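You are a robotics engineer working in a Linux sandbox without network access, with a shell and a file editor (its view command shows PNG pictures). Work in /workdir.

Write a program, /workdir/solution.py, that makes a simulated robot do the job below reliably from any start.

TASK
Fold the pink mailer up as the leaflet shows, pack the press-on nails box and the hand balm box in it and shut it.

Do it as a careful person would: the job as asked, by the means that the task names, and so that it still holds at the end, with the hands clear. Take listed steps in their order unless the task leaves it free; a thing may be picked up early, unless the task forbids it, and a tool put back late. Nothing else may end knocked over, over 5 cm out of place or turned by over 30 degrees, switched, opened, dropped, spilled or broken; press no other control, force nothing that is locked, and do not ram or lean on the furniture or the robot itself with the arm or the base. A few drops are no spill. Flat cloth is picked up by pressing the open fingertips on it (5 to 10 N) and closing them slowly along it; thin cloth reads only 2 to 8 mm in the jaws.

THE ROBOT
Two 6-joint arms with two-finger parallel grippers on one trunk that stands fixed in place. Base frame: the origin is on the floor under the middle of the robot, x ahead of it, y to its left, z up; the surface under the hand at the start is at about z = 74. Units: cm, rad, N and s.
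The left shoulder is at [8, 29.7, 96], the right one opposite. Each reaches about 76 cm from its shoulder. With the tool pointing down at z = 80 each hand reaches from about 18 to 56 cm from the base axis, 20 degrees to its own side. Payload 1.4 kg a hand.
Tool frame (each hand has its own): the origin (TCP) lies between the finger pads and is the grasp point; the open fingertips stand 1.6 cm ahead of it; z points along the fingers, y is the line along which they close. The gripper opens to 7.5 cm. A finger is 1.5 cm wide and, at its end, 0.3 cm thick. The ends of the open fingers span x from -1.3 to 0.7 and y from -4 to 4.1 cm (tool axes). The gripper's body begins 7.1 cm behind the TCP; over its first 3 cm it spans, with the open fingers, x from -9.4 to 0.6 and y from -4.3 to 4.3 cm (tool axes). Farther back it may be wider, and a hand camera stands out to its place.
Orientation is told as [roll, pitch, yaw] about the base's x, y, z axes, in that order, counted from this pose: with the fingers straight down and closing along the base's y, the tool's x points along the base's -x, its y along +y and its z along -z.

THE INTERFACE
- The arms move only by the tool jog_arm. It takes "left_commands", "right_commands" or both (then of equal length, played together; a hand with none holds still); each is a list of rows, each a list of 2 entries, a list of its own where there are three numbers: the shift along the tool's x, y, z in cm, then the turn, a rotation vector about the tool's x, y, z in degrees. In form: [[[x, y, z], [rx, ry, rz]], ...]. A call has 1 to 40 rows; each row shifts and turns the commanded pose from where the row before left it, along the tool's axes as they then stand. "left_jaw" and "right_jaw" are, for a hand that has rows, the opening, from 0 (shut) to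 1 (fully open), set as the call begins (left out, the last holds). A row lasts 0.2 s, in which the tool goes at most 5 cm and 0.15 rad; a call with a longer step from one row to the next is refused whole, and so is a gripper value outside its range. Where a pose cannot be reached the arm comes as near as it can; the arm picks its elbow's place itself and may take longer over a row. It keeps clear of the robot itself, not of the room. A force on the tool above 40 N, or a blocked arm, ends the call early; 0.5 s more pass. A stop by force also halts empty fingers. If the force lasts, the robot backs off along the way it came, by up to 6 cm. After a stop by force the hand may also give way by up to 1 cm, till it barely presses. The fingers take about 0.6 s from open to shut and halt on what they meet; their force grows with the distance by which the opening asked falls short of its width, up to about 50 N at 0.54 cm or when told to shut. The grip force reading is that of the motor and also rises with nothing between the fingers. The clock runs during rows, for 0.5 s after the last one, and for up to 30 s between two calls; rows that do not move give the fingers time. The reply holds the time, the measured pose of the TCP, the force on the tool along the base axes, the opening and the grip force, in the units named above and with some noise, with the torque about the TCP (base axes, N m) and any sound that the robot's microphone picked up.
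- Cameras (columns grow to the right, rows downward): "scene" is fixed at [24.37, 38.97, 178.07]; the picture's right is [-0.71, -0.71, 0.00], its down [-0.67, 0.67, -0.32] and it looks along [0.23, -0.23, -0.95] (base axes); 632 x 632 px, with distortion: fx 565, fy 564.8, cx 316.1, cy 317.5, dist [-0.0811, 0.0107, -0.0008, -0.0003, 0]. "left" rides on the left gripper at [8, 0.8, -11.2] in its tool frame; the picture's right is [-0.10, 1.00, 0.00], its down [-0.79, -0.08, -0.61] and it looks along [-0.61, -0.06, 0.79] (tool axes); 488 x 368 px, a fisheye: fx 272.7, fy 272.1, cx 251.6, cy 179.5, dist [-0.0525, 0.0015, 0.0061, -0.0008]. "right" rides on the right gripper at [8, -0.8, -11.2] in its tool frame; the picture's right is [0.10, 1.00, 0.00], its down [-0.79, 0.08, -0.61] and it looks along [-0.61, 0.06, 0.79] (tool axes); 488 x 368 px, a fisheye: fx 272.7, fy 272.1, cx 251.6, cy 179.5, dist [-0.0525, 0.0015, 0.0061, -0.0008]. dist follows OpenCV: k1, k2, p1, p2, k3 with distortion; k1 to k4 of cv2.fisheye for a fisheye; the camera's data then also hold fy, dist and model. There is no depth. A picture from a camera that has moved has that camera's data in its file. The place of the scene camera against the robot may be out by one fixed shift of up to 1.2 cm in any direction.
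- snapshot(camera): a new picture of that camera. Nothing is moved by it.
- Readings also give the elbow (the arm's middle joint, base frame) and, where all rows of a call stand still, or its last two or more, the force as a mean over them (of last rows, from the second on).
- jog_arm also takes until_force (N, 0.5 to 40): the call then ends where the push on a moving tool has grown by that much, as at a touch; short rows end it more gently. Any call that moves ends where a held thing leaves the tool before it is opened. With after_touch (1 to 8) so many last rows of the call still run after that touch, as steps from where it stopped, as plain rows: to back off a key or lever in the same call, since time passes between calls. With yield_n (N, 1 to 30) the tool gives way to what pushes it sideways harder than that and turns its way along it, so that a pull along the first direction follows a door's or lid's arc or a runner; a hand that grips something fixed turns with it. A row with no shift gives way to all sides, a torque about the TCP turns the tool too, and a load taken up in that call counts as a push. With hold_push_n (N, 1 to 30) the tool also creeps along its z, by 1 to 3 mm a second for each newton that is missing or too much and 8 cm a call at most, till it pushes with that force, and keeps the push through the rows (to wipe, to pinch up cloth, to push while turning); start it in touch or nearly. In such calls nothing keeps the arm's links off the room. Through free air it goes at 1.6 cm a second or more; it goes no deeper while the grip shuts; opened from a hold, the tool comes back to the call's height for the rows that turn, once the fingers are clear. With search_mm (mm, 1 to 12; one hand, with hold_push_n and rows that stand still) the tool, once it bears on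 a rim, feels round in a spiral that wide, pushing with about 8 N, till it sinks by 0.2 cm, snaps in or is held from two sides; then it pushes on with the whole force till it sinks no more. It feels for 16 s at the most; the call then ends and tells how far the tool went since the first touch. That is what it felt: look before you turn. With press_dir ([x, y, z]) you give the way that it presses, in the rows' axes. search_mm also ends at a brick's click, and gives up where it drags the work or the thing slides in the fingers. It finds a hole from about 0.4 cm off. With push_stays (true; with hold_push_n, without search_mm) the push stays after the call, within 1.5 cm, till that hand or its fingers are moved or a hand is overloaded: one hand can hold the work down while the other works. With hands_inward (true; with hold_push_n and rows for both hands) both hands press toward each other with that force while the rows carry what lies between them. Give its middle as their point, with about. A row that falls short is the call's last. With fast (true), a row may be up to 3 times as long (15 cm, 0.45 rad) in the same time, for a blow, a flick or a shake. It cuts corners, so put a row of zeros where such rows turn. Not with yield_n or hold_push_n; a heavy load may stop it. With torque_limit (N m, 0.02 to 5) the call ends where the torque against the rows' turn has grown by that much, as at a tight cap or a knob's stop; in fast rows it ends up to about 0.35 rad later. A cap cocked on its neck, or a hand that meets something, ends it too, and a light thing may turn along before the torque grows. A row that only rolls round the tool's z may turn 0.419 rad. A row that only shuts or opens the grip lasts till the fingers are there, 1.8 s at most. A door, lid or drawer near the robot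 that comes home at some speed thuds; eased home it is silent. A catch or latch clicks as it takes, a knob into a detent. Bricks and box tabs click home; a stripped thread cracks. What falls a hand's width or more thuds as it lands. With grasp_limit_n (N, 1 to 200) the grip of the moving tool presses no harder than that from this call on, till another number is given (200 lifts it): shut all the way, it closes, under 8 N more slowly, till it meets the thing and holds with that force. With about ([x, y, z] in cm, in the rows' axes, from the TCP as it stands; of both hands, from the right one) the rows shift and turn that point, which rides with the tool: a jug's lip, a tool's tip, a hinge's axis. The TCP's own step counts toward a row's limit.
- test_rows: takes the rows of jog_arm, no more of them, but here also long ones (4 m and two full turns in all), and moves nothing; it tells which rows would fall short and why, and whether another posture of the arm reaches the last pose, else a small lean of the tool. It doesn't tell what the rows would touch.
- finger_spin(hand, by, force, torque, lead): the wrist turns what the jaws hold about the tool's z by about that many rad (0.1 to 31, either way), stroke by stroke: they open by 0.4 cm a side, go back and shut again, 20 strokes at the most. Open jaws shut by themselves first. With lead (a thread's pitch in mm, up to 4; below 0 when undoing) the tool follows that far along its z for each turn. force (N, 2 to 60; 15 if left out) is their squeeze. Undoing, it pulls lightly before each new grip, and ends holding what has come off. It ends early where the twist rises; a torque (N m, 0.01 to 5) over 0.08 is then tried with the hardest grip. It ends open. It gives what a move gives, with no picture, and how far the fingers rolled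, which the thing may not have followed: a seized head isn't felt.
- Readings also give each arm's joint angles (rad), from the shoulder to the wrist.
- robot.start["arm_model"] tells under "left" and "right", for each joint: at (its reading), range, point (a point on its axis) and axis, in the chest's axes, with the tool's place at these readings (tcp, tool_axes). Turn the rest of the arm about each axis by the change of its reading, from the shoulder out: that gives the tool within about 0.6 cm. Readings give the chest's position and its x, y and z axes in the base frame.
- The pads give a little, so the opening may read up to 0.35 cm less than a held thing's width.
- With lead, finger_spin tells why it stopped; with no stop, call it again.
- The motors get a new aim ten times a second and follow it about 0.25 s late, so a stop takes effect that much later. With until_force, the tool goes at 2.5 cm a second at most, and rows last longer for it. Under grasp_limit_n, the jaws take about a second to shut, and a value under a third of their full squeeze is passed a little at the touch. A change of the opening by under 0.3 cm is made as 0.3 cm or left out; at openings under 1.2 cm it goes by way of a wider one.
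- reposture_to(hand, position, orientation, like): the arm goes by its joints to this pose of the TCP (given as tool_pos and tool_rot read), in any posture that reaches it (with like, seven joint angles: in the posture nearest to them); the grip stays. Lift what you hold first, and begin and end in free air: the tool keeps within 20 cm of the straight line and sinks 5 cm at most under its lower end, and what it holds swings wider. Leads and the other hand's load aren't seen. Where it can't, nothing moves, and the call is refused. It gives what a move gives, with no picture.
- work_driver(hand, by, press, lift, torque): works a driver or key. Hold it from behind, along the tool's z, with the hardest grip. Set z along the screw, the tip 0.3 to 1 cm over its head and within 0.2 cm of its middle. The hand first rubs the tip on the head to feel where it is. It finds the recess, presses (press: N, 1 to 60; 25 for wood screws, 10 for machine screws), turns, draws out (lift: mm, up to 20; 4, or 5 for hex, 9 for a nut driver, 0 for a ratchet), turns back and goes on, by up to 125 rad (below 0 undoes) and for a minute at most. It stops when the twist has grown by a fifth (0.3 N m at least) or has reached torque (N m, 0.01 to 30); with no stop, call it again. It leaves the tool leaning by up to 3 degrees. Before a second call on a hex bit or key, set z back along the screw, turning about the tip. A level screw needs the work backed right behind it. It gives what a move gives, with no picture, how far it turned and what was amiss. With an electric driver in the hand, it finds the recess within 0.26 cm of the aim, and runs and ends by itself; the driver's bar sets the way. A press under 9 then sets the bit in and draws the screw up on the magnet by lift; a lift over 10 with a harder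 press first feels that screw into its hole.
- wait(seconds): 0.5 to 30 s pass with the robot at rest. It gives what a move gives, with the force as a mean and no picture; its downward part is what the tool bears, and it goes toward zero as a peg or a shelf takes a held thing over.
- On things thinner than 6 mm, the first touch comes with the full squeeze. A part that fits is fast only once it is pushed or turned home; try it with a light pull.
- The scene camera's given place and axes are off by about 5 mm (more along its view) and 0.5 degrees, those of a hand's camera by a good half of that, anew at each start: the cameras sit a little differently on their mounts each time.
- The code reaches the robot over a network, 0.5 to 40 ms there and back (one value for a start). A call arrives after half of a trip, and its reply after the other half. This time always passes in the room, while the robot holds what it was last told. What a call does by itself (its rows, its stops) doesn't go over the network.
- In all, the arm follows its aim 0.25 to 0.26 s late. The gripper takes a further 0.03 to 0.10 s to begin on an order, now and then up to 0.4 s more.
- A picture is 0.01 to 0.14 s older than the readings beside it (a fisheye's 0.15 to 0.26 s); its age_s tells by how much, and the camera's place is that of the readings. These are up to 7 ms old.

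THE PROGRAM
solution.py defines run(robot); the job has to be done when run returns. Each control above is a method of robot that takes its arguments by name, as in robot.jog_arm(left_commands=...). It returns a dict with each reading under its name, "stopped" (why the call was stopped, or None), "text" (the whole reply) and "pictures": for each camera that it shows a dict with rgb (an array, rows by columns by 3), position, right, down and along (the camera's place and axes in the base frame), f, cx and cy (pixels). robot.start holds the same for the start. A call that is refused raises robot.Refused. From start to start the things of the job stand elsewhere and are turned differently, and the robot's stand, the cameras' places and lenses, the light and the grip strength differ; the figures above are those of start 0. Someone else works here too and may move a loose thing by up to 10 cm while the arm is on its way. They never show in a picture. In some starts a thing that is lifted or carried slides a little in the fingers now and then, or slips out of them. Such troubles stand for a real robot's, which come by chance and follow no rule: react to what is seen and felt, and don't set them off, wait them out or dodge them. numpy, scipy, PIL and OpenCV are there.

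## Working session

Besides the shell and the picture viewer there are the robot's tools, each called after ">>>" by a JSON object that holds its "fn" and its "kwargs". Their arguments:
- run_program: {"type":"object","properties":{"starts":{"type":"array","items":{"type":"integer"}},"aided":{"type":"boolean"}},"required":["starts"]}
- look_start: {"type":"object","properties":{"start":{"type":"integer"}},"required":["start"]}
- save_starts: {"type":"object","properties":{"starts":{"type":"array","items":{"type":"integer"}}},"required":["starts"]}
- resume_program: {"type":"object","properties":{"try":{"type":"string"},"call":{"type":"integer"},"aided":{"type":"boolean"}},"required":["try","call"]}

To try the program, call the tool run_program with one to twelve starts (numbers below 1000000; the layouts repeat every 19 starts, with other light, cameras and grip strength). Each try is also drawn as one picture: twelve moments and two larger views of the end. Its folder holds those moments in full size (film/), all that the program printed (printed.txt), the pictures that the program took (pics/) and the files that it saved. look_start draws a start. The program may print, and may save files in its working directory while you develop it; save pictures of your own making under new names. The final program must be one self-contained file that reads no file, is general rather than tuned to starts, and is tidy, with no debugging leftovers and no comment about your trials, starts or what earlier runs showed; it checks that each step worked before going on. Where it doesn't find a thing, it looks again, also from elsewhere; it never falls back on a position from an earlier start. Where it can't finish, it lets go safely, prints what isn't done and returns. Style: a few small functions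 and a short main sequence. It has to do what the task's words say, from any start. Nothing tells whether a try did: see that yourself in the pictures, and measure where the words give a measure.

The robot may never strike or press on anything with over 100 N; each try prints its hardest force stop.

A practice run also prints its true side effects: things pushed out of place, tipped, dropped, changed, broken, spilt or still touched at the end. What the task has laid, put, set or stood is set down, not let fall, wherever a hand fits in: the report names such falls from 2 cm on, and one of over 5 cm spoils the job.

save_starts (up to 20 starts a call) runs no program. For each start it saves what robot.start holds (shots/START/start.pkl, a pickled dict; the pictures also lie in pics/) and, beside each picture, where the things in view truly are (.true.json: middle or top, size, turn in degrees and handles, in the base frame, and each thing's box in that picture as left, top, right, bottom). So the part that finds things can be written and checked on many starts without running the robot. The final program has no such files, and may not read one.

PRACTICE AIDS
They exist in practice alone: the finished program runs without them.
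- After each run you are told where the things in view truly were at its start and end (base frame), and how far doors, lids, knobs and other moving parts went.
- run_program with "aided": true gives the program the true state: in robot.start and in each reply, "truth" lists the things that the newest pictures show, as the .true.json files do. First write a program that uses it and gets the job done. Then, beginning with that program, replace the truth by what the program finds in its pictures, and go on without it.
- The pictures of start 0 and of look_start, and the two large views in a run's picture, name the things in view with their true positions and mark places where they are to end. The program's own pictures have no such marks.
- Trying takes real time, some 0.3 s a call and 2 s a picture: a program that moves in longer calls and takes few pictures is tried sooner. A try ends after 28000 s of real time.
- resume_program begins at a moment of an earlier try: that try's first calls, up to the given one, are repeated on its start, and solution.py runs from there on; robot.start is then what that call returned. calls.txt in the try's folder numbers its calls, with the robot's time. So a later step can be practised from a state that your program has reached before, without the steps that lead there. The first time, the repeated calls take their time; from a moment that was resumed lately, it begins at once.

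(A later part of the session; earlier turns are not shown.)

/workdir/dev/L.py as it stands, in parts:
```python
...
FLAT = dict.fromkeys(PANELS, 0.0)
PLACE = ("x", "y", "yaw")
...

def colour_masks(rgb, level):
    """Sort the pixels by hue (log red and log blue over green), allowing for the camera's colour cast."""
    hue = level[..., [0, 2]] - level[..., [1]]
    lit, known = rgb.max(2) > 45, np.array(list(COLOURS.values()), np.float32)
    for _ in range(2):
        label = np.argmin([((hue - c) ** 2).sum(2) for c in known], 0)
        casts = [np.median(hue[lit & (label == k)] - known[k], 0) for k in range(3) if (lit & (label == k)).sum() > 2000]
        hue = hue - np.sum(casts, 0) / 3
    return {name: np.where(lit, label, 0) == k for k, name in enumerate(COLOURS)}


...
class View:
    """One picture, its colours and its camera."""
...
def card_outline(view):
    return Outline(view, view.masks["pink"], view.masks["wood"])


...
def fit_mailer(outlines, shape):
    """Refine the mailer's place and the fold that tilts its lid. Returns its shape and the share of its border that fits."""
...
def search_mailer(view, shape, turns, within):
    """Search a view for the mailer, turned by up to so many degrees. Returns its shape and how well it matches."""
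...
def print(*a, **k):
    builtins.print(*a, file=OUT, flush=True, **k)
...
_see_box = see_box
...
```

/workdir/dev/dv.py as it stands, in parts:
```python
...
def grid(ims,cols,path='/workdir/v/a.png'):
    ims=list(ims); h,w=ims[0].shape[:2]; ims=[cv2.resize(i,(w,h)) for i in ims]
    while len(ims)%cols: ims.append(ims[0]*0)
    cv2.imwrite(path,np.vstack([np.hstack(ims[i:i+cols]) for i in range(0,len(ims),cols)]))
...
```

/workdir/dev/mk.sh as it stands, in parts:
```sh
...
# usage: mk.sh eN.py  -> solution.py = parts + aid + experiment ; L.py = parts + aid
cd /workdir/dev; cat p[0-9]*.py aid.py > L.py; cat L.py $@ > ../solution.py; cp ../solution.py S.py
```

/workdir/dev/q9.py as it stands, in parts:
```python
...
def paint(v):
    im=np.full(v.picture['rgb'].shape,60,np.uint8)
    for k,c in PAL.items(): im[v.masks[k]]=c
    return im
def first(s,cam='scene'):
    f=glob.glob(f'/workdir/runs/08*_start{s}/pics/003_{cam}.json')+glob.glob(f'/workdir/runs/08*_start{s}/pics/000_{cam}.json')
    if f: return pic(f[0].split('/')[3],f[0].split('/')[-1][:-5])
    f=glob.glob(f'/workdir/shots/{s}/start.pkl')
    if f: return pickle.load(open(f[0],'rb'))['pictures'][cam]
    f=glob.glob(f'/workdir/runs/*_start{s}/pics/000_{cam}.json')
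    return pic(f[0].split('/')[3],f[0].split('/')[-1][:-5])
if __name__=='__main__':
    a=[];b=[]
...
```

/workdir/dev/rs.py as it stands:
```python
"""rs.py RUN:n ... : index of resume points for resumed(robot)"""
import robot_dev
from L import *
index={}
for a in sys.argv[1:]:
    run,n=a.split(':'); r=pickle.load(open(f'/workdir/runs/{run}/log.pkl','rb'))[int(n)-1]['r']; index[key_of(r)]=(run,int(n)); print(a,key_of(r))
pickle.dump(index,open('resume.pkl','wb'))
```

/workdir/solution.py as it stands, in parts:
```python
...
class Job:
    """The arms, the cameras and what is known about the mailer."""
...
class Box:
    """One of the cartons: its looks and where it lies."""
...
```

View /workdir/v/a.png

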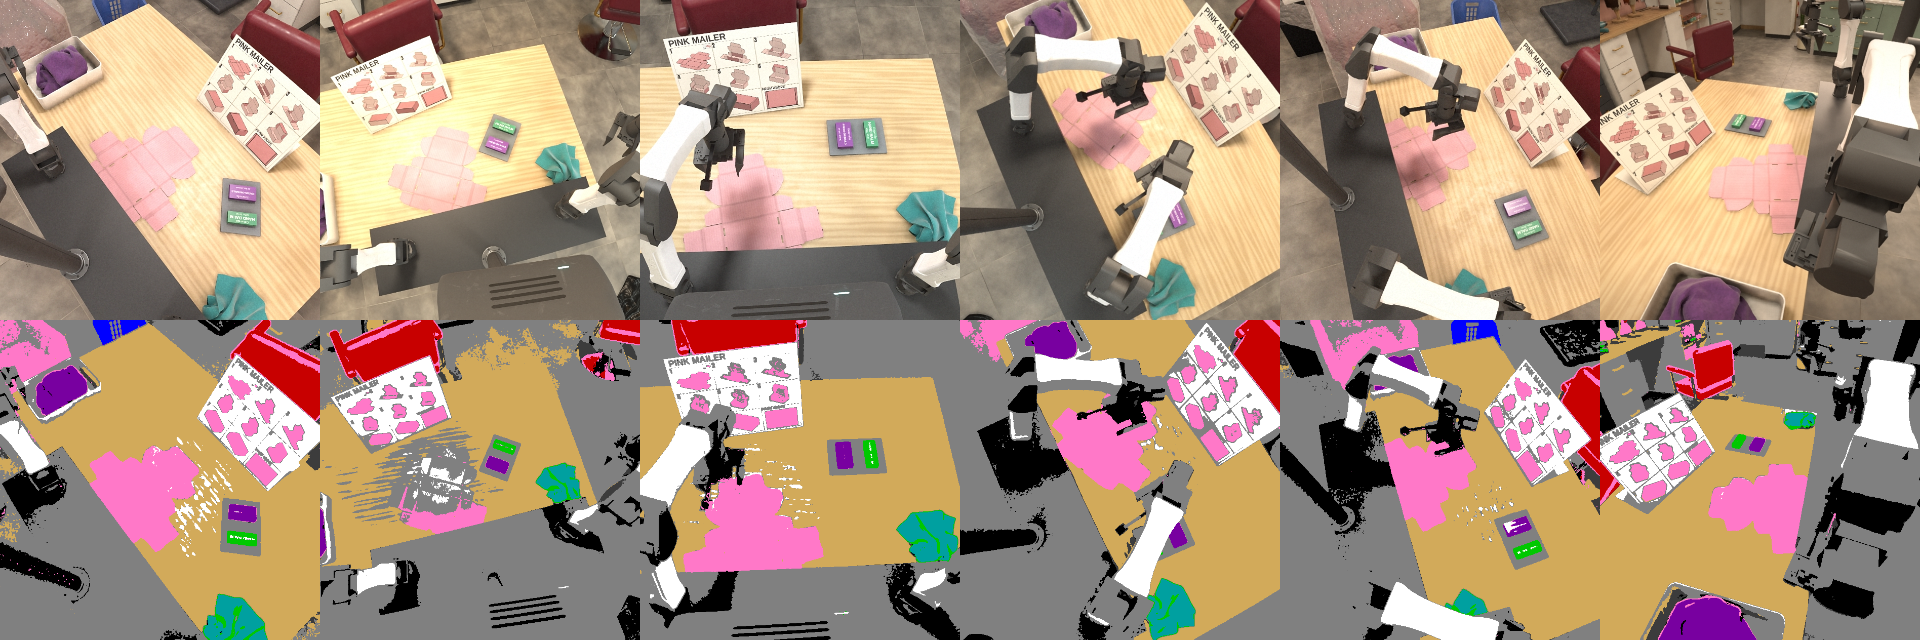

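```bash
cd /workdir/dev; cat > q10.py <<'E'
from q9 import *
import L as M
from multiprocessing import Pool
cv2.setNumThreads(1)
orig=M.colour_masks
def patched(boost):
    def f(rgb,level):
        level=level.copy()
        level[...,0]+=boost*(cv2.blur(rgb[...,0],(3,3))>253)
        return orig(rgb,level)
    return f
def one(s):
    out=[]
    for b in (0,0.08,0.11):
        M.colour_masks=patched(b)
        v=View(first(s)); sh,sc=search_mailer(v,dict(FLAT,x=0,y=0,yaw=-90),180,70)
        sh,share=fit_mailer([card_outline(v)],sh)
        out.append((round(float(sc),2),round(float(share),2),[round(float(sh[k]),1) for k in PLACE],paint(v)))
    return s,out
if __name__=='__main__':
    S=[386,383,24,110,214,124,393,181,387,5,143,15,50001,32]
    R=Pool(4).map(one,S)
    for s,o in R: print(s,*[x[:3] for x in o])
    grid([cv2.resize(o[k][3],(270,270)) for k in (1,2) for s,o in R[:7]],7)
    ims=[]
    for b in (None,0,0.11):
        M.colour_masks=patched(b or 0)
        for s,c in ((202,'left'),(390,'left'),(386,'left'),(50020,'left'),(50003,'right'),(214,'right')):
            v=View(first(s,c)); ims.append(cv2.resize(paint(v) if b is not None else v.picture['rgb'][:,:,::-1],(310,234)))
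    grid(ims,6,'/workdir/v/b.png')
E
python3 q10.py
```

```text
386 (0.91, 1.0, [25.4, 15.6, -89.9]) (0.88, 1.0, [25.4, 15.7, -89.9]) (0.85, 0.98, [25.4, 15.7, -89.8])
383 (0.26, 0.87, [29.5, 15.9, -118.4]) (0.73, 0.93, [29.5, 16.0, -117.7]) (0.82, 0.94, [29.5, 16.0, -117.7])
24 (0.76, 0.94, [22.4, 13.5, -80.1]) (0.76, 0.95, [22.4, 13.5, -80.0]) (0.76, 0.96, [22.4, 13.5, -80.0])
110 (0.78, 0.92, [29.6, 21.7, -65.4]) (0.78, 0.95, [29.6, 21.7, -65.5]) (0.77, 0.96, [29.6, 21.8, -65.5])
214 (0.82, 0.9, [23.6, 13.5, -80.6]) (0.81, 0.94, [23.6, 13.5, -80.6]) (0.81, 0.93, [23.6, 13.5, -80.6])
124 (0.87, 0.97, [23.1, 21.4, -74.7]) (0.87, 0.99, [23.2, 21.3, -74.6]) (0.87, 0.99, [23.1, 21.3, -74.6])
393 (0.87, 1.0, [25.2, 17.8, -72.9]) (0.87, 1.0, [25.2, 17.8, -72.9]) (0.87, 1.0, [25.2, 17.8, -72.9])
181 (0.97, 0.88, [23.1, 21.2, -74.3]) (0.97, 0.88, [23.1, 21.2, -74.3]) (0.97, 0.87, [23.1, 21.2, -74.3])
387 (0.94, 0.99, [37.2, 5.0, -66.1]) (0.94, 0.99, [37.2, 5.0, -66.1]) (0.94, 0.99, [37.2, 5.0, -66.1])
5 (0.67, 0.89, [21.6, 14.3, -80.4]) (0.67, 0.9, [21.5, 14.3, -80.4]) (0.67, 0.89, [21.6, 14.3, -80.4])
143 (0.76, 1.0, [23.4, 21.2, -74.3]) (0.76, 1.0, [23.4, 21.2, -74.3]) (0.76, 1.0, [23.4, 21.2, -74.3])
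15 (0.73, 0.99, [30.2, 20.3, -65.8]) (0.73, 0.99, [30.2, 20.3, -65.8]) (0.73, 0.99, [30.2, 20.3, -65.8])
50001 (0.89, 0.99, [39.3, 16.6, -79.9]) (0.89, 0.99, [39.3, 16.6, -79.9]) (0.89, 0.99, [39.3, 16.6, -79.9])
32 (0.88, 0.72, [26.7, 20.3, -73.1]) (0.88, 0.72, [26.7, 20.3, -73.2]) (0.88, 0.72, [26.7, 20.3, -73.1])
```

View /workdir/v/a.png

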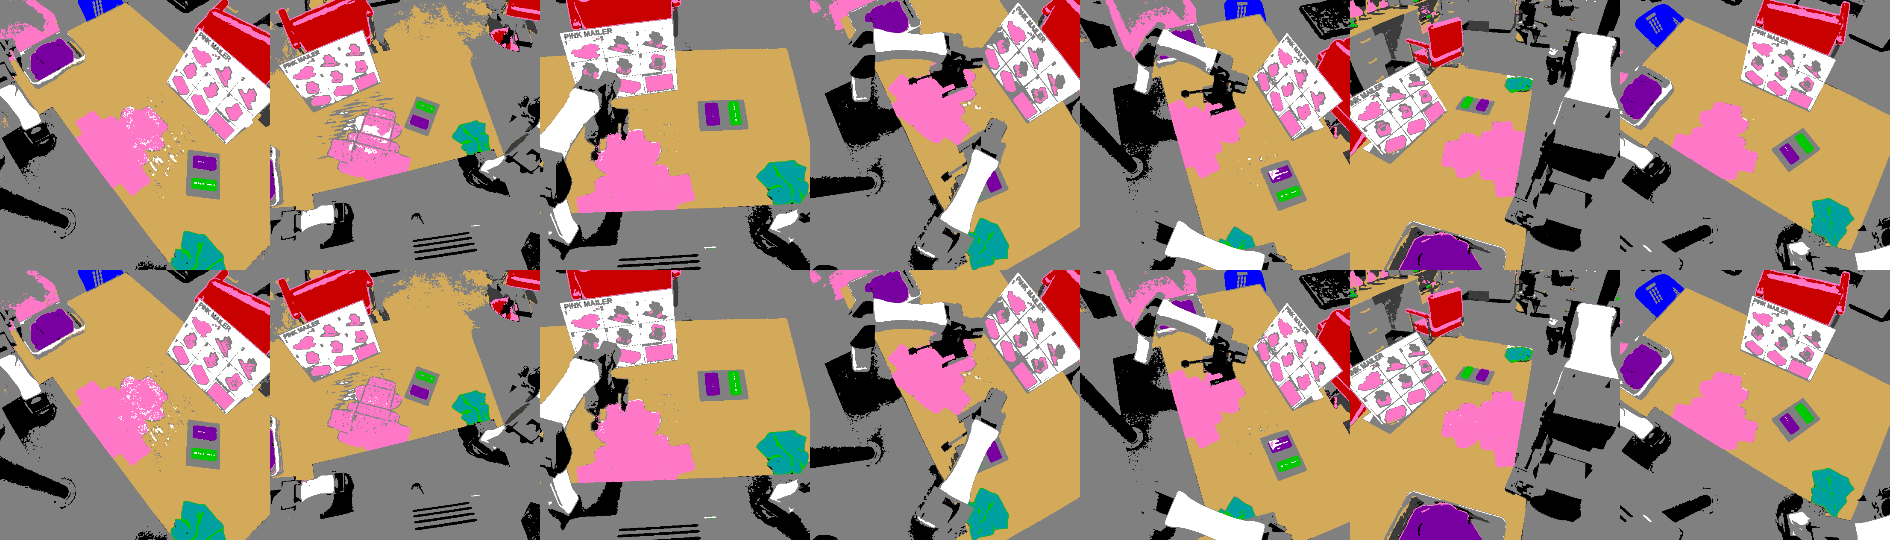

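View /workdir/v/b.png

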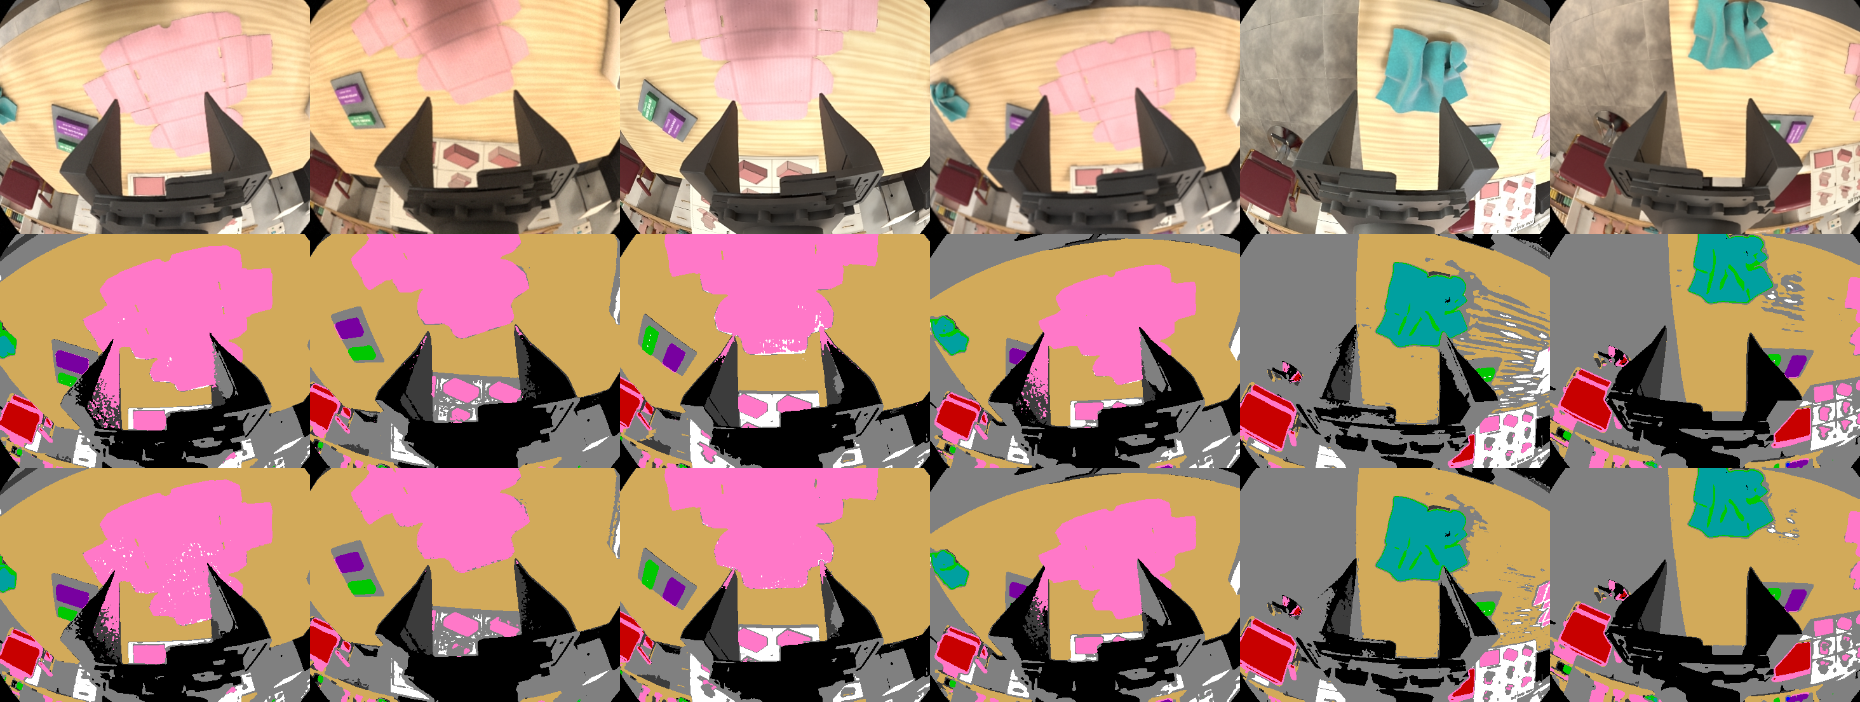

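```bash
cd /workdir/dev; python3 - <<'E'
import glob
f=[f for f in glob.glob('p[0-9]*.py') if 'def colour_masks' in open(f).read()][0]
s=open(f).read()
old='''    """Sort the pixels by hue (log red and log blue over green), allowing for the camera's colour cast."""
    hue = level[..., [0, 2]] - level[..., [1]]
'''
new='''    """Sort the pixels by hue (log red and log blue over green), allowing for clipped red and the camera's colour cast."""
    hue = level[..., [0, 2]] - level[..., [1]]
    hue[..., 0] += np.interp(cv2.blur(rgb[..., 0], (3, 3)), (242, 254), (0, 0.11))
'''
assert old in s
open(f,'w').write(s.replace(old,new)); print(f)
E
cat p[0-9]*.py aid.py > L.py
cat > q10.py <<'E'
from q9 import *
import L as M
from multiprocessing import Pool
cv2.setNumThreads(1)
new=M.colour_masks
O={}; exec(open('/workdir/solution.py').read(),O); old=O['colour_masks']
def one(s):
    out=[]
    for f in (old,new):
        M.colour_masks=f
        v=View(first(s)); sh,sc=search_mailer(v,dict(FLAT,x=0,y=0,yaw=-90),180,70)
        sh,share=fit_mailer([card_outline(v)],sh)
        out.append((round(float(sc),2),round(float(share),2),[round(float(sh[k]),1) for k in PLACE],cv2.resize(paint(v),(270,270))))
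    return s,out
if __name__=='__main__':
    S=[386,383,24,110,214,124,393]
    S+=[s for s in map(int,os.listdir('/workdir/shots')) if s not in S]
    R=Pool(4).map(one,S)
    for s,(a,b) in R:
        if abs(a[0]-b[0])>0.015 or abs(a[1]-b[1])>0.03 or np.abs(np.subtract(a[2],b[2])).max()>0.15: print(s,a[:3],b[:3])
    print(len(R))
    ims=[o[1][3] for s,o in R[:7]]
    for s,c in ((202,'left'),(390,'left'),(386,'left'),(50020,'left'),(50003,'right'),(214,'right'),(383,'right')): ims.append(paint(View(first(s,c))))
    grid(ims,7)
E
sed -i 's/^from q9 import \*/from q9 import *\nimport os/' q10.py; time python3 q10.py
```

```text
p4_see.py
383 (0.26, 0.87, [29.5, 15.9, -118.4]) (0.93, 1.0, [29.7, 16.1, -117.8])
24 (0.76, 0.94, [22.4, 13.5, -80.1]) (0.76, 0.96, [22.5, 13.4, -79.9])
214 (0.82, 0.9, [23.6, 13.5, -80.6]) (0.81, 0.93, [23.6, 13.5, -80.5])
124 (0.87, 0.97, [23.1, 21.4, -74.7]) (0.87, 0.98, [23.3, 21.2, -74.4])
84
real	1m6.207s
user	2m8.365s
sys	0m1.533s
```

View /workdir/v/a.png

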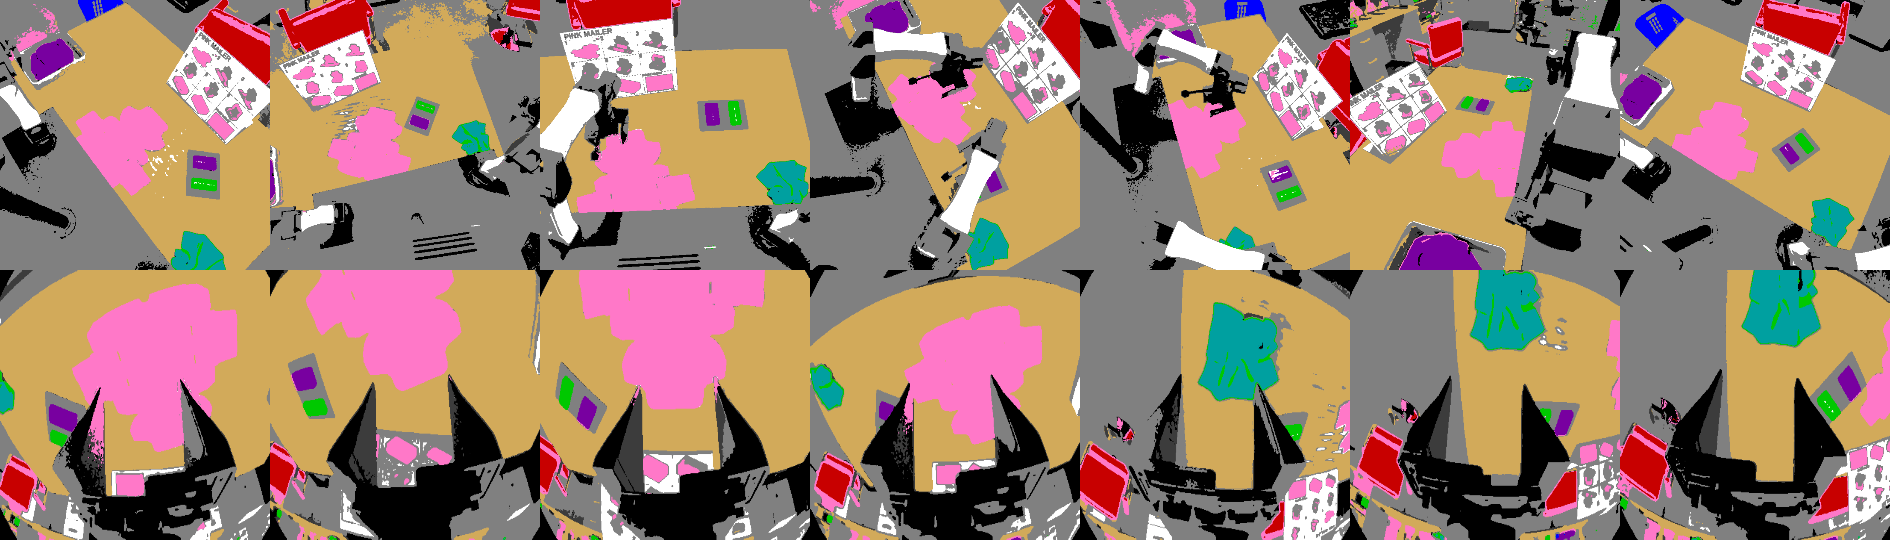

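```bash
cd /workdir/dev; cat > q11.py <<'E'
from q9 import *
import os, L as M
from multiprocessing import Pool
cv2.setNumThreads(1)
new=M.colour_masks
O={}; exec(open('/workdir/solution.py').read(),O); old=O['colour_masks']
def one(a):
    s,gain=a; out=[]; p=dict(first(s)); p['rgb']=np.clip(p['rgb']*gain,0,255).astype(np.uint8)
    for f in (old,new):
        M.colour_masks=f; v=View(p); r=[]
        job=Job.__new__(Job); job.shape=dict(FLAT,x=0,y=60,yaw=-90); job.filled=.3; job.eyes=type('E',(),{'look':staticmethod(lambda c:v)})()
        for box in (Box("n","purple",9.5,5.2),Box("b","green",10,4)):
            ok=M._see_box(job,box,'scene'); r.append(box.frame[:2,3].round(1).tolist() if ok else None)
        out.append(r)
    return a,out
if __name__=='__main__':
    S=[386,383,384,380,382,387,389,390,391,393,395,398,24,110,214,124]
    S+=[s for s in map(int,os.listdir('/workdir/shots')) if s not in S]
    n=0
    for a,(o,w) in Pool(4).map(one,[(s,g) for s in S for g in (1.0,1.15)]):
        n+=1
        if any((x is None)!=(y is None) or x and norm(np.subtract(x,y))>0.3 for x,y in zip(o,w)): print(a,o,w)
    print(n)
E
time python3 q11.py; time python3 q8.py '082_*' | cut -c1-400
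```

```text
(395, 1.15) [[40.8, -21.5], [31.4, -20.8]] [[40.8, -21.5], [31.3, -21.1]]
(50001, 1.15) [[49.6, -13.7], [57.7, -18.2]] [None, [57.6, -18.2]]
(204, 1.15) [[61.7, -13.4], [52.5, -14.6]] [[61.7, -13.4], [52.2, -14.5]]
(217, 1.15) [[46.9, -28.9], [55.9, -31.4]] [[46.9, -28.8], [56.0, -30.8]]
(119, 1.15) [[57.0, -18.8], [57.2, -28.0]] [[57.1, -18.7], [57.1, -28.3]]
(201, 1.15) [[42.5, -20.6], [46.7, -29.1]] [[42.5, -20.6], [46.4, -29.1]]
(50010, 1.15) [[46.7, -7.6], [44.9, -17.0]] [[46.7, -7.6], [44.8, -16.7]]
(15, 1.15) [[40.7, -21.1], [31.4, -21.1]] [[40.7, -21.5], [31.4, -21.0]]
(12, 1.15) [[49.2, -14.8], [57.3, -19.2]] [None, [57.3, -19.1]]
186
082_start70 28 0 6 []
082_start124 29 0 6 []
082_start111 28 2 6 [(400, 'pack>track>look', np.float64(0.57), array([ 34.4,  14.7, -88. ]), array([-0.5,  0.1,  0.5]), ([35.1, 14.2], -87.0))]
082_start105 28 2 8 [('box', 355, 'scene', False), ('box', 378, 'scene', np.True_)]
082_start201 28 0 10 [('box', 359, 'scene', False), ('box', 382, 'scene', False), ('box', 383, 'right', False), ('box', 386, 'scene', False)]
082_start50015 30 0 9 [('box', 402, 'right', False)]
082_start257 29 0 6 []
082_start48 28 0 6 []
real	2m12.983s
user	4m19.615s
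sys	0m2.506s

real	1m2.803s
user	2m1.445s
sys	0m2.157s
```

```bash
cd /workdir/dev; sed -i 's/(242, 254), (0, 0.11))$/(242, 254), (0, 0.11)) * (rgb[..., 2] < 238)/' p4_see.py; grep -n "0.11" p4_see.py; cat p[0-9]*.py aid.py > L.py; python3 q11.py; python3 q10.py; python3 q8.py '082_*' | cut -c1-300 > /tmp/new.txt; ls old/v83 | head -20 | tr '\n' ' '; cat old/v83/p[0-9]*.py aid.py > L.py; python3 q8.py '082_*' | cut -c1-300 > /tmp/old.txt; cat p[0-9]*.py aid.py > L.py; diff /tmp/old.txt /tmp/new.txt && echo same
```

```text
33:    hue[..., 0] += np.interp(cv2.blur(rgb[..., 0], (3, 3)), (242, 254), (0, 0.11)) * (rgb[..., 2] < 238)
(395, 1.15) [[40.8, -21.5], [31.4, -20.8]] [[40.8, -21.5], [31.3, -21.1]]
(217, 1.15) [[46.9, -28.9], [55.9, -31.4]] [[46.9, -28.8], [56.0, -30.8]]
(203, 1.15) [[42.8, -13.4], [51.4, -17.2]] [[42.9, -13.4], [51.2, -17.5]]
(119, 1.15) [[57.0, -18.8], [57.2, -28.0]] [[57.1, -18.7], [57.0, -28.3]]
(50010, 1.15) [[46.7, -7.6], [44.9, -17.0]] [[46.7, -7.6], [44.8, -16.7]]
(15, 1.15) [[40.7, -21.1], [31.4, -21.1]] [[40.7, -21.5], [31.4, -21.0]]
186
383 (0.26, 0.87, [29.5, 15.9, -118.4]) (0.93, 1.0, [29.7, 16.1, -117.8])
24 (0.76, 0.94, [22.4, 13.5, -80.1]) (0.76, 0.94, [22.5, 13.4, -79.9])
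124 (0.87, 0.97, [23.1, 21.4, -74.7]) (0.87, 0.98, [23.3, 21.2, -74.4])
84
p1_geo.py p2_rig.py p3_model.py p4_see.py p5_eyes.py p6_job.py p7_fold.py p8_pack.py p9_shut.py 3c3
< 082_start111 28 2 6 [(400, 'pack>track>look', np.float64(0.57), array([ 34.3,  14.7, -88. ]), array([-0.5,  0.1,  0.5]), ([35.1, 14.2], -87.0))]
---
> 082_start111 28 2 6 [(400, 'pack>track>look', np.float64(0.57), array([ 34.4,  14.7, -88. ]), array([-0.5,  0.1,  0.5]), ([35.1, 14.2], -87.0))]
```

```bash
cd /workdir/dev; mkdir -p old/v84; cp p[0-9]*.py old/v84/; cat p[0-9]*.py > ../solution.py; cd ..; python3 -c "
import solution, random
random.seed(84); print([random.randrange(100,50000)*19+k for k in (1,5,8,12,14,16,17,0,4,10,2,3)])"; diff <(cat dev/old/v83/p*.py) solution.py
```

```text
[912780, 355020, 48382, 610957, 7367, 651526, 825472, 398506, 246738, 575083, 622898, 688544]
345c345
<     """Sort the pixels by hue (log red and log blue over green), allowing for the camera's colour cast."""
---
>     """Sort the pixels by hue (log red and log blue over green), allowing for clipped red and the camera's colour cast."""
346a347
>     hue[..., 0] += np.interp(cv2.blur(rgb[..., 0], (3, 3)), (242, 254), (0, 0.11)) * (rgb[..., 2] < 238)
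```

>>> {"fn": "run_program", "kwargs": {"starts": [912780,355020,48382,610957,7367,651526,825472,398506,246738,575083,622898,688544]}}

```text
start 912780: the program ran to its end; ended at 754 s after 586 calls; force stops 0; side effects: none; picture: runs/084_start912780/film.png
truly, at the start (base frame, cm): pink mailer middle [31.6, 16.9, 74.1], turned -119.0 degrees; press-on nails box middle [58.2, -20.2, 75.6], turned -137.0 degrees; pink mailer inside top [31.9, 16.7, 74.3], turned -119.0 degrees; hand balm box middle [64.6, -27.0, 75.6], turned -137.0 degrees; guest towel middle [33.6, -44.0, 76.1], its own corners [[29.2, -39.2, 74.3], [35.2, -45.5, 74.6], [41.5, -54.0, 74.6], [38.8, -33.4, 74.5]], 35% lying open; pink mailer front wall middle [24.2, 21.0, 74.1], turned to 0.0 degrees (shut 90.0, open 0.0); pink mailer back wall middle [39.1, 12.7, 74.1], turned to -0.0 degrees (shut 90.0, open 0.0); pink mailer right outer wall middle [25.6, 6.2, 74.1], turned to -0.0 degrees (shut 90.0, open 0.0); pink mailer right front ear middle [18.6, 11.0, 74.1], turned to -0.0 degrees (shut 90.0, open 0.0); pink mailer left outer wall middle [37.6, 27.5, 74.1], turned to -0.0 degrees (shut 90.0, open 0.0); pink mailer right back ear middle [33.3, 2.7, 74.1], turned to 0.0 degrees (shut 90.0, open 0.0); pink mailer right wall top middle [24.0, 3.3, 74.1], turned to 0.0 degrees (shut 90.0, open 0.0); pink mailer left front ear middle [29.9, 31.0, 74.1], turned to -0.0 degrees (shut 90.0, open 0.0); pink mailer left back ear middle [44.6, 22.8, 74.1], turned to 0.0 degrees (shut 90.0, open 0.0); pink mailer right inner wall middle [22.5, 0.6, 74.1], turned to 0.0 degrees (shut 90.0, open 0.0); pink mailer left wall top middle [39.2, 30.4, 74.1], turned to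 0.0 degrees (shut 90.0, open 0.0)
truly, at the end (base frame, cm): pink mailer right wall top middle [36.3, 7.5, 80.0], turned to 80.9 degrees (shut 90.0, open 0.0); pink mailer left wall top middle [35.4, 25.5, 80.0], turned to 82.1 degrees (shut 90.0, open 0.0); pink mailer right outer wall middle [36.3, 7.1, 77.1], turned to 89.6 degrees (shut 90.0, open 0.0); pink mailer left outer wall middle [35.4, 25.8, 77.1], turned to 89.6 degrees (shut 90.0, open 0.0); pink mailer right inner wall middle [36.3, 7.8, 77.2], turned to 98.3 degrees (shut 90.0, open 0.0); pink mailer right lid wing middle [36.3, 8.6, 77.6], turned to 99.6 degrees (shut 90.0, open 0.0); pink mailer left inner wall middle [35.5, 25.1, 77.2], turned to 97.1 degrees (shut 90.0, open 0.0); pink mailer lid middle [35.9, 16.5, 79.7], turned to 91.4 degrees (shut 90.0, open 0.0); pink mailer front wall middle [30.2, 16.2, 77.0], turned to 89.3 degrees (shut 90.0, open 0.0); pink mailer back wall middle [41.4, 16.7, 77.1], turned to 91.1 degrees (shut 90.0, open 0.0); staff t-shirt middle [40.6, 68.8, 79.0], its own corners (two of the hem, then the upper outer ends) [[44.9, 78.8, 74.6], [43.1, 75.5, 74.5], [36.6, 78.5, 77.5], [38.1, 78.5, 74.8]], the middle of its top edge [38.4, 63.0, 82.2], 12% lying open; wash tub middle [40.0, 68.5, 78.0], turned 0.0 degrees; order board middle [61.3, -23.5, 74.4], turned -137.0 degrees; guest towel middle [33.6, -44.0, 76.1], its own corners [[29.2, -39.2, 74.3], [35.2, -45.5, 74.6], [41.5, -54.0, 74.6], [38.8, -33.4, 74.5]], 35% lying open
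truly, parts that move: pink mailer front wall turns from 90 (shut) to 0 (open) degrees: 0 at the start, 0 to 159.9 on the way, 89.3 at the end; pink mailer back wall turns from 90 (shut) to 0 (open) degrees: -0 at the start, -0 to 91.3 on the way, 91.1 at the end; pink mailer right outer wall turns from 90 (shut) to 0 (open) degrees: -0 at the start, -0.4 to 90.7 on the way, 89.6 at the end; pink mailer right front ear turns from 90 (shut) to 0 (open) degrees: -0 at the start, -74.6 to 172 on the way, 89.5 at the end; pink mailer left outer wall turns from 90 (shut) to 0 (open) degrees: -0 at the start, -0.1 to 90.7 on the way, 89.6 at the end; pink mailer right back ear turns from 90 (shut) to 0 (open) degrees: 0 at the start, 0 to 172 on the way, 89.5 at the end; pink mailer right wall top turns from 90 (shut) to 0 (open) degrees: 0 at the start, -0.4 to 98.2 on the way, 80.9 at the end; pink mailer left front ear turns from 90 (shut) to 0 (open) degrees: -0 at the start, -74.6 to 172 on the way, 89.5 at the end
The mailer is folded, packed and shut.

start 355020: the program ran to its end; ended at 645 s after 496 calls; force stops 0; side effects: none; picture: runs/084_start355020/film.png
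truly, at the start (base frame, cm): pink mailer middle [22.4, 12.5, 74.1], turned -80.0 degrees; press-on nails box middle [55.6, -18.8, 75.6], turned -180.0 degrees; pink mailer inside top [22.8, 12.6, 74.3], turned -80.0 degrees; hand balm box middle [55.7, -28.1, 75.6], turned -180.0 degrees; guest towel middle [23.6, -44.0, 76.1], its own corners [[19.2, -39.2, 74.3], [25.2, -45.5, 74.6], [31.5, -54.0, 74.6], [28.8, -33.4, 74.5]], 35% lying open; pink mailer back wall middle [30.9, 14.1, 74.1], turned to -0.0 degrees (shut 90.0, open 0.0); pink mailer lid middle [39.1, 15.5, 74.1], turned to -0.0 degrees (shut 90.0, open 0.0); pink mailer left back ear middle [28.7, 25.3, 74.1], turned to 0.0 degrees (shut 90.0, open 0.0); pink mailer right back ear middle [32.7, 2.7, 74.1], turned to 0.0 degrees (shut 90.0, open 0.0); pink mailer left lid wing middle [37.4, 25.7, 74.1], turned to 0.0 degrees (shut 90.0, open 0.0); pink mailer right lid wing middle [41.0, 5.4, 74.1], turned to 0.0 degrees (shut 90.0, open 0.0); pink mailer left outer wall middle [20.3, 24.6, 74.1], turned to -0.0 degrees (shut 90.0, open 0.0); pink mailer right outer wall middle [24.6, 0.5, 74.1], turned to -0.0 degrees (shut 90.0, open 0.0); pink mailer tuck flap middle [47.0, 17.0, 74.1], turned to -0.0 degrees (shut 90.0, open 0.0); pink mailer front wall middle [14.0, 11.0, 74.1], turned to 0.0 degrees (shut 90.0, open 0.0); pink mailer left wall top middle [19.7, 27.8, 74.1], turned to 0.0 degrees (shut 90.0, open 0.0)
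truly, at the end (base frame, cm): pink mailer left wall top middle [37.0, 22.0, 80.0], turned to 82.0 degrees (shut 90.0, open 0.0); pink mailer right wall top middle [35.8, 4.0, 80.0], turned to 80.8 degrees (shut 90.0, open 0.0); pink mailer left outer wall middle [37.0, 22.4, 77.1], turned to 89.6 degrees (shut 90.0, open 0.0); pink mailer left inner wall middle [36.9, 21.7, 77.2], turned to 97.3 degrees (shut 90.0, open 0.0); pink mailer right outer wall middle [35.7, 3.7, 77.1], turned to 89.6 degrees (shut 90.0, open 0.0); pink mailer right inner wall middle [35.8, 4.4, 77.2], turned to 98.4 degrees (shut 90.0, open 0.0); pink mailer front wall middle [30.7, 13.4, 77.0], turned to 89.2 degrees (shut 90.0, open 0.0); pink mailer lid middle [36.4, 13.0, 79.7], turned to 91.2 degrees (shut 90.0, open 0.0); pink mailer tuck flap middle [31.0, 13.4, 76.9], turned to 88.3 degrees (shut 90.0, open 0.0); pink mailer back wall middle [41.9, 12.7, 77.1], turned to 91.2 degrees (shut 90.0, open 0.0); order board middle [55.7, -23.3, 74.4], turned -180.0 degrees; staff t-shirt middle [30.6, 68.8, 79.0], its own corners (two of the hem, then the upper outer ends) [[34.9, 78.8, 74.6], [33.1, 75.5, 74.5], [26.6, 78.5, 77.5], [28.1, 78.5, 74.8]], the middle of its top edge [28.4, 63.0, 82.2], 12% lying open; wash tub middle [30.0, 68.5, 78.0], turned 0.0 degrees; guest towel middle [23.6, -44.0, 76.1], its own corners [[19.2, -39.2, 74.3], [25.2, -45.5, 74.6], [31.5, -54.0, 74.6], [28.8, -33.4, 74.5]], 35% lying open
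truly, parts that move: pink mailer back wall turns from 90 (shut) to 0 (open) degrees: -0 at the start, -0 to 91.3 on the way, 91.2 at the end; pink mailer lid turns from 90 (shut) to 0 (open) degrees: -0 at the start, -14.5 to 91.2 on the way, 91.2 at the end; pink mailer left back ear turns from 90 (shut) to 0 (open) degrees: 0 at the start, 0 to 172 on the way, 89.6 at the end; pink mailer right back ear turns from 90 (shut) to 0 (open) degrees: 0 at the start, 0 to 172 on the way, 89.5 at the end; pink mailer left lid wing turns from 90 (shut) to 0 (open) degrees: 0 at the start, 0 to 172 on the way, 100.1 at the end; pink mailer right lid wing turns from 90 (shut) to 0 (open) degrees: 0 at the start, 0 to 172 on the way, 99.6 at the end; pink mailer left outer wall turns from 90 (shut) to 0 (open) degrees: -0 at the start, -0.1 to 90.9 on the way, 89.6 at the end; pink mailer right outer wall turns from 90 (shut) to 0 (open) degrees: -0 at the start, -0.1 to 90.7 on the way, 89.6 at the end
The mailer is folded, packed and shut.

start 48382: the program ran to its end; ended at 653 s after 518 calls; force stops 0; side effects: none; picture: runs/084_start48382/film.png
truly, at the start (base frame, cm): pink mailer middle [26.1, 8.5, 74.1], turned -93.0 degrees; press-on nails box middle [46.8, -28.3, 75.6], turned -105.0 degrees; pink mailer inside top [26.5, 8.5, 74.3], turned -93.0 degrees; hand balm box middle [55.8, -30.7, 75.6], turned -105.0 degrees; pink mailer back wall middle [34.7, 8.0, 74.1], turned to -0.0 degrees (shut 90.0, open 0.0); guest towel middle [23.6, -49.0, 76.1], its own corners [[19.2, -44.2, 74.3], [25.2, -50.5, 74.6], [31.5, -59.0, 74.6], [28.8, -38.4, 74.5]], 35% lying open; pink mailer lid middle [43.1, 7.6, 74.1], turned to -0.0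 degrees (shut 90.0, open 0.0); pink mailer left back ear middle [35.1, 19.5, 74.1], turned to 0.0 degrees (shut 90.0, open 0.0); pink mailer right back ear middle [33.9, -3.4, 74.1], turned to 0.0 degrees (shut 90.0, open 0.0); pink mailer left outer wall middle [26.8, 20.7, 74.1], turned to -0.0 degrees (shut 90.0, open 0.0); pink mailer right outer wall middle [25.5, -3.7, 74.1], turned to -0.0 degrees (shut 90.0, open 0.0); pink mailer left lid wing middle [43.7, 17.9, 74.1], turned to 0.0 degrees (shut 90.0, open 0.0); pink mailer right lid wing middle [42.6, -2.7, 74.1], turned to 0.0 degrees (shut 90.0, open 0.0); pink mailer front wall middle [17.6, 8.9, 74.1], turned to 0.0 degrees (shut 90.0, open 0.0); pink mailer left wall top middle [26.9, 24.0, 74.1], turned to 0.0 degrees (shut 90.0, open 0.0); pink mailer right wall top middle [25.3, -7.0, 74.1], turned to 0.0 degrees (shut 90.0, open 0.0)
truly, at the end (base frame, cm): pink mailer right wall top middle [38.0, 5.7, 80.0], turned to 80.3 degrees (shut 90.0, open 0.0); pink mailer left wall top middle [37.7, 23.8, 80.0], turned to 81.0 degrees (shut 90.0, open 0.0); pink mailer right outer wall middle [38.1, 5.4, 77.1], turned to 89.6 degrees (shut 90.0, open 0.0); pink mailer left outer wall middle [37.7, 24.1, 77.1], turned to 89.6 degrees (shut 90.0, open 0.0); pink mailer right inner wall middle [38.0, 6.1, 77.2], turned to 98.9 degrees (shut 90.0, open 0.0); pink mailer left inner wall middle [37.7, 23.4, 77.2], turned to 98.2 degrees (shut 90.0, open 0.0); pink mailer right lid wing middle [38.1, 6.9, 77.6], turned to 99.5 degrees (shut 90.0, open 0.0); pink mailer lid middle [37.9, 14.7, 79.7], turned to 91.5 degrees (shut 90.0, open 0.0); pink mailer front wall middle [32.2, 14.6, 77.0], turned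 to 89.5 degrees (shut 90.0, open 0.0); pink mailer tuck flap middle [32.5, 14.6, 76.9], turned to 88.1 degrees (shut 90.0, open 0.0); pink mailer back wall middle [43.5, 14.9, 77.1], turned to 90.9 degrees (shut 90.0, open 0.0); staff t-shirt middle [30.6, 63.8, 79.0], its own corners (two of the hem, then the upper outer ends) [[34.9, 73.8, 74.6], [33.1, 70.5, 74.5], [26.6, 73.5, 77.5], [28.1, 73.5, 74.8]], the middle of its top edge [28.4, 58.0, 82.2], 12% lying open; wash tub middle [30.0, 63.5, 78.0], turned 0.0 degrees; order board middle [51.2, -29.4, 74.4], turned -105.0 degrees; leaflet middle [76.1, 7.4, 87.3], turned -88.0 degrees
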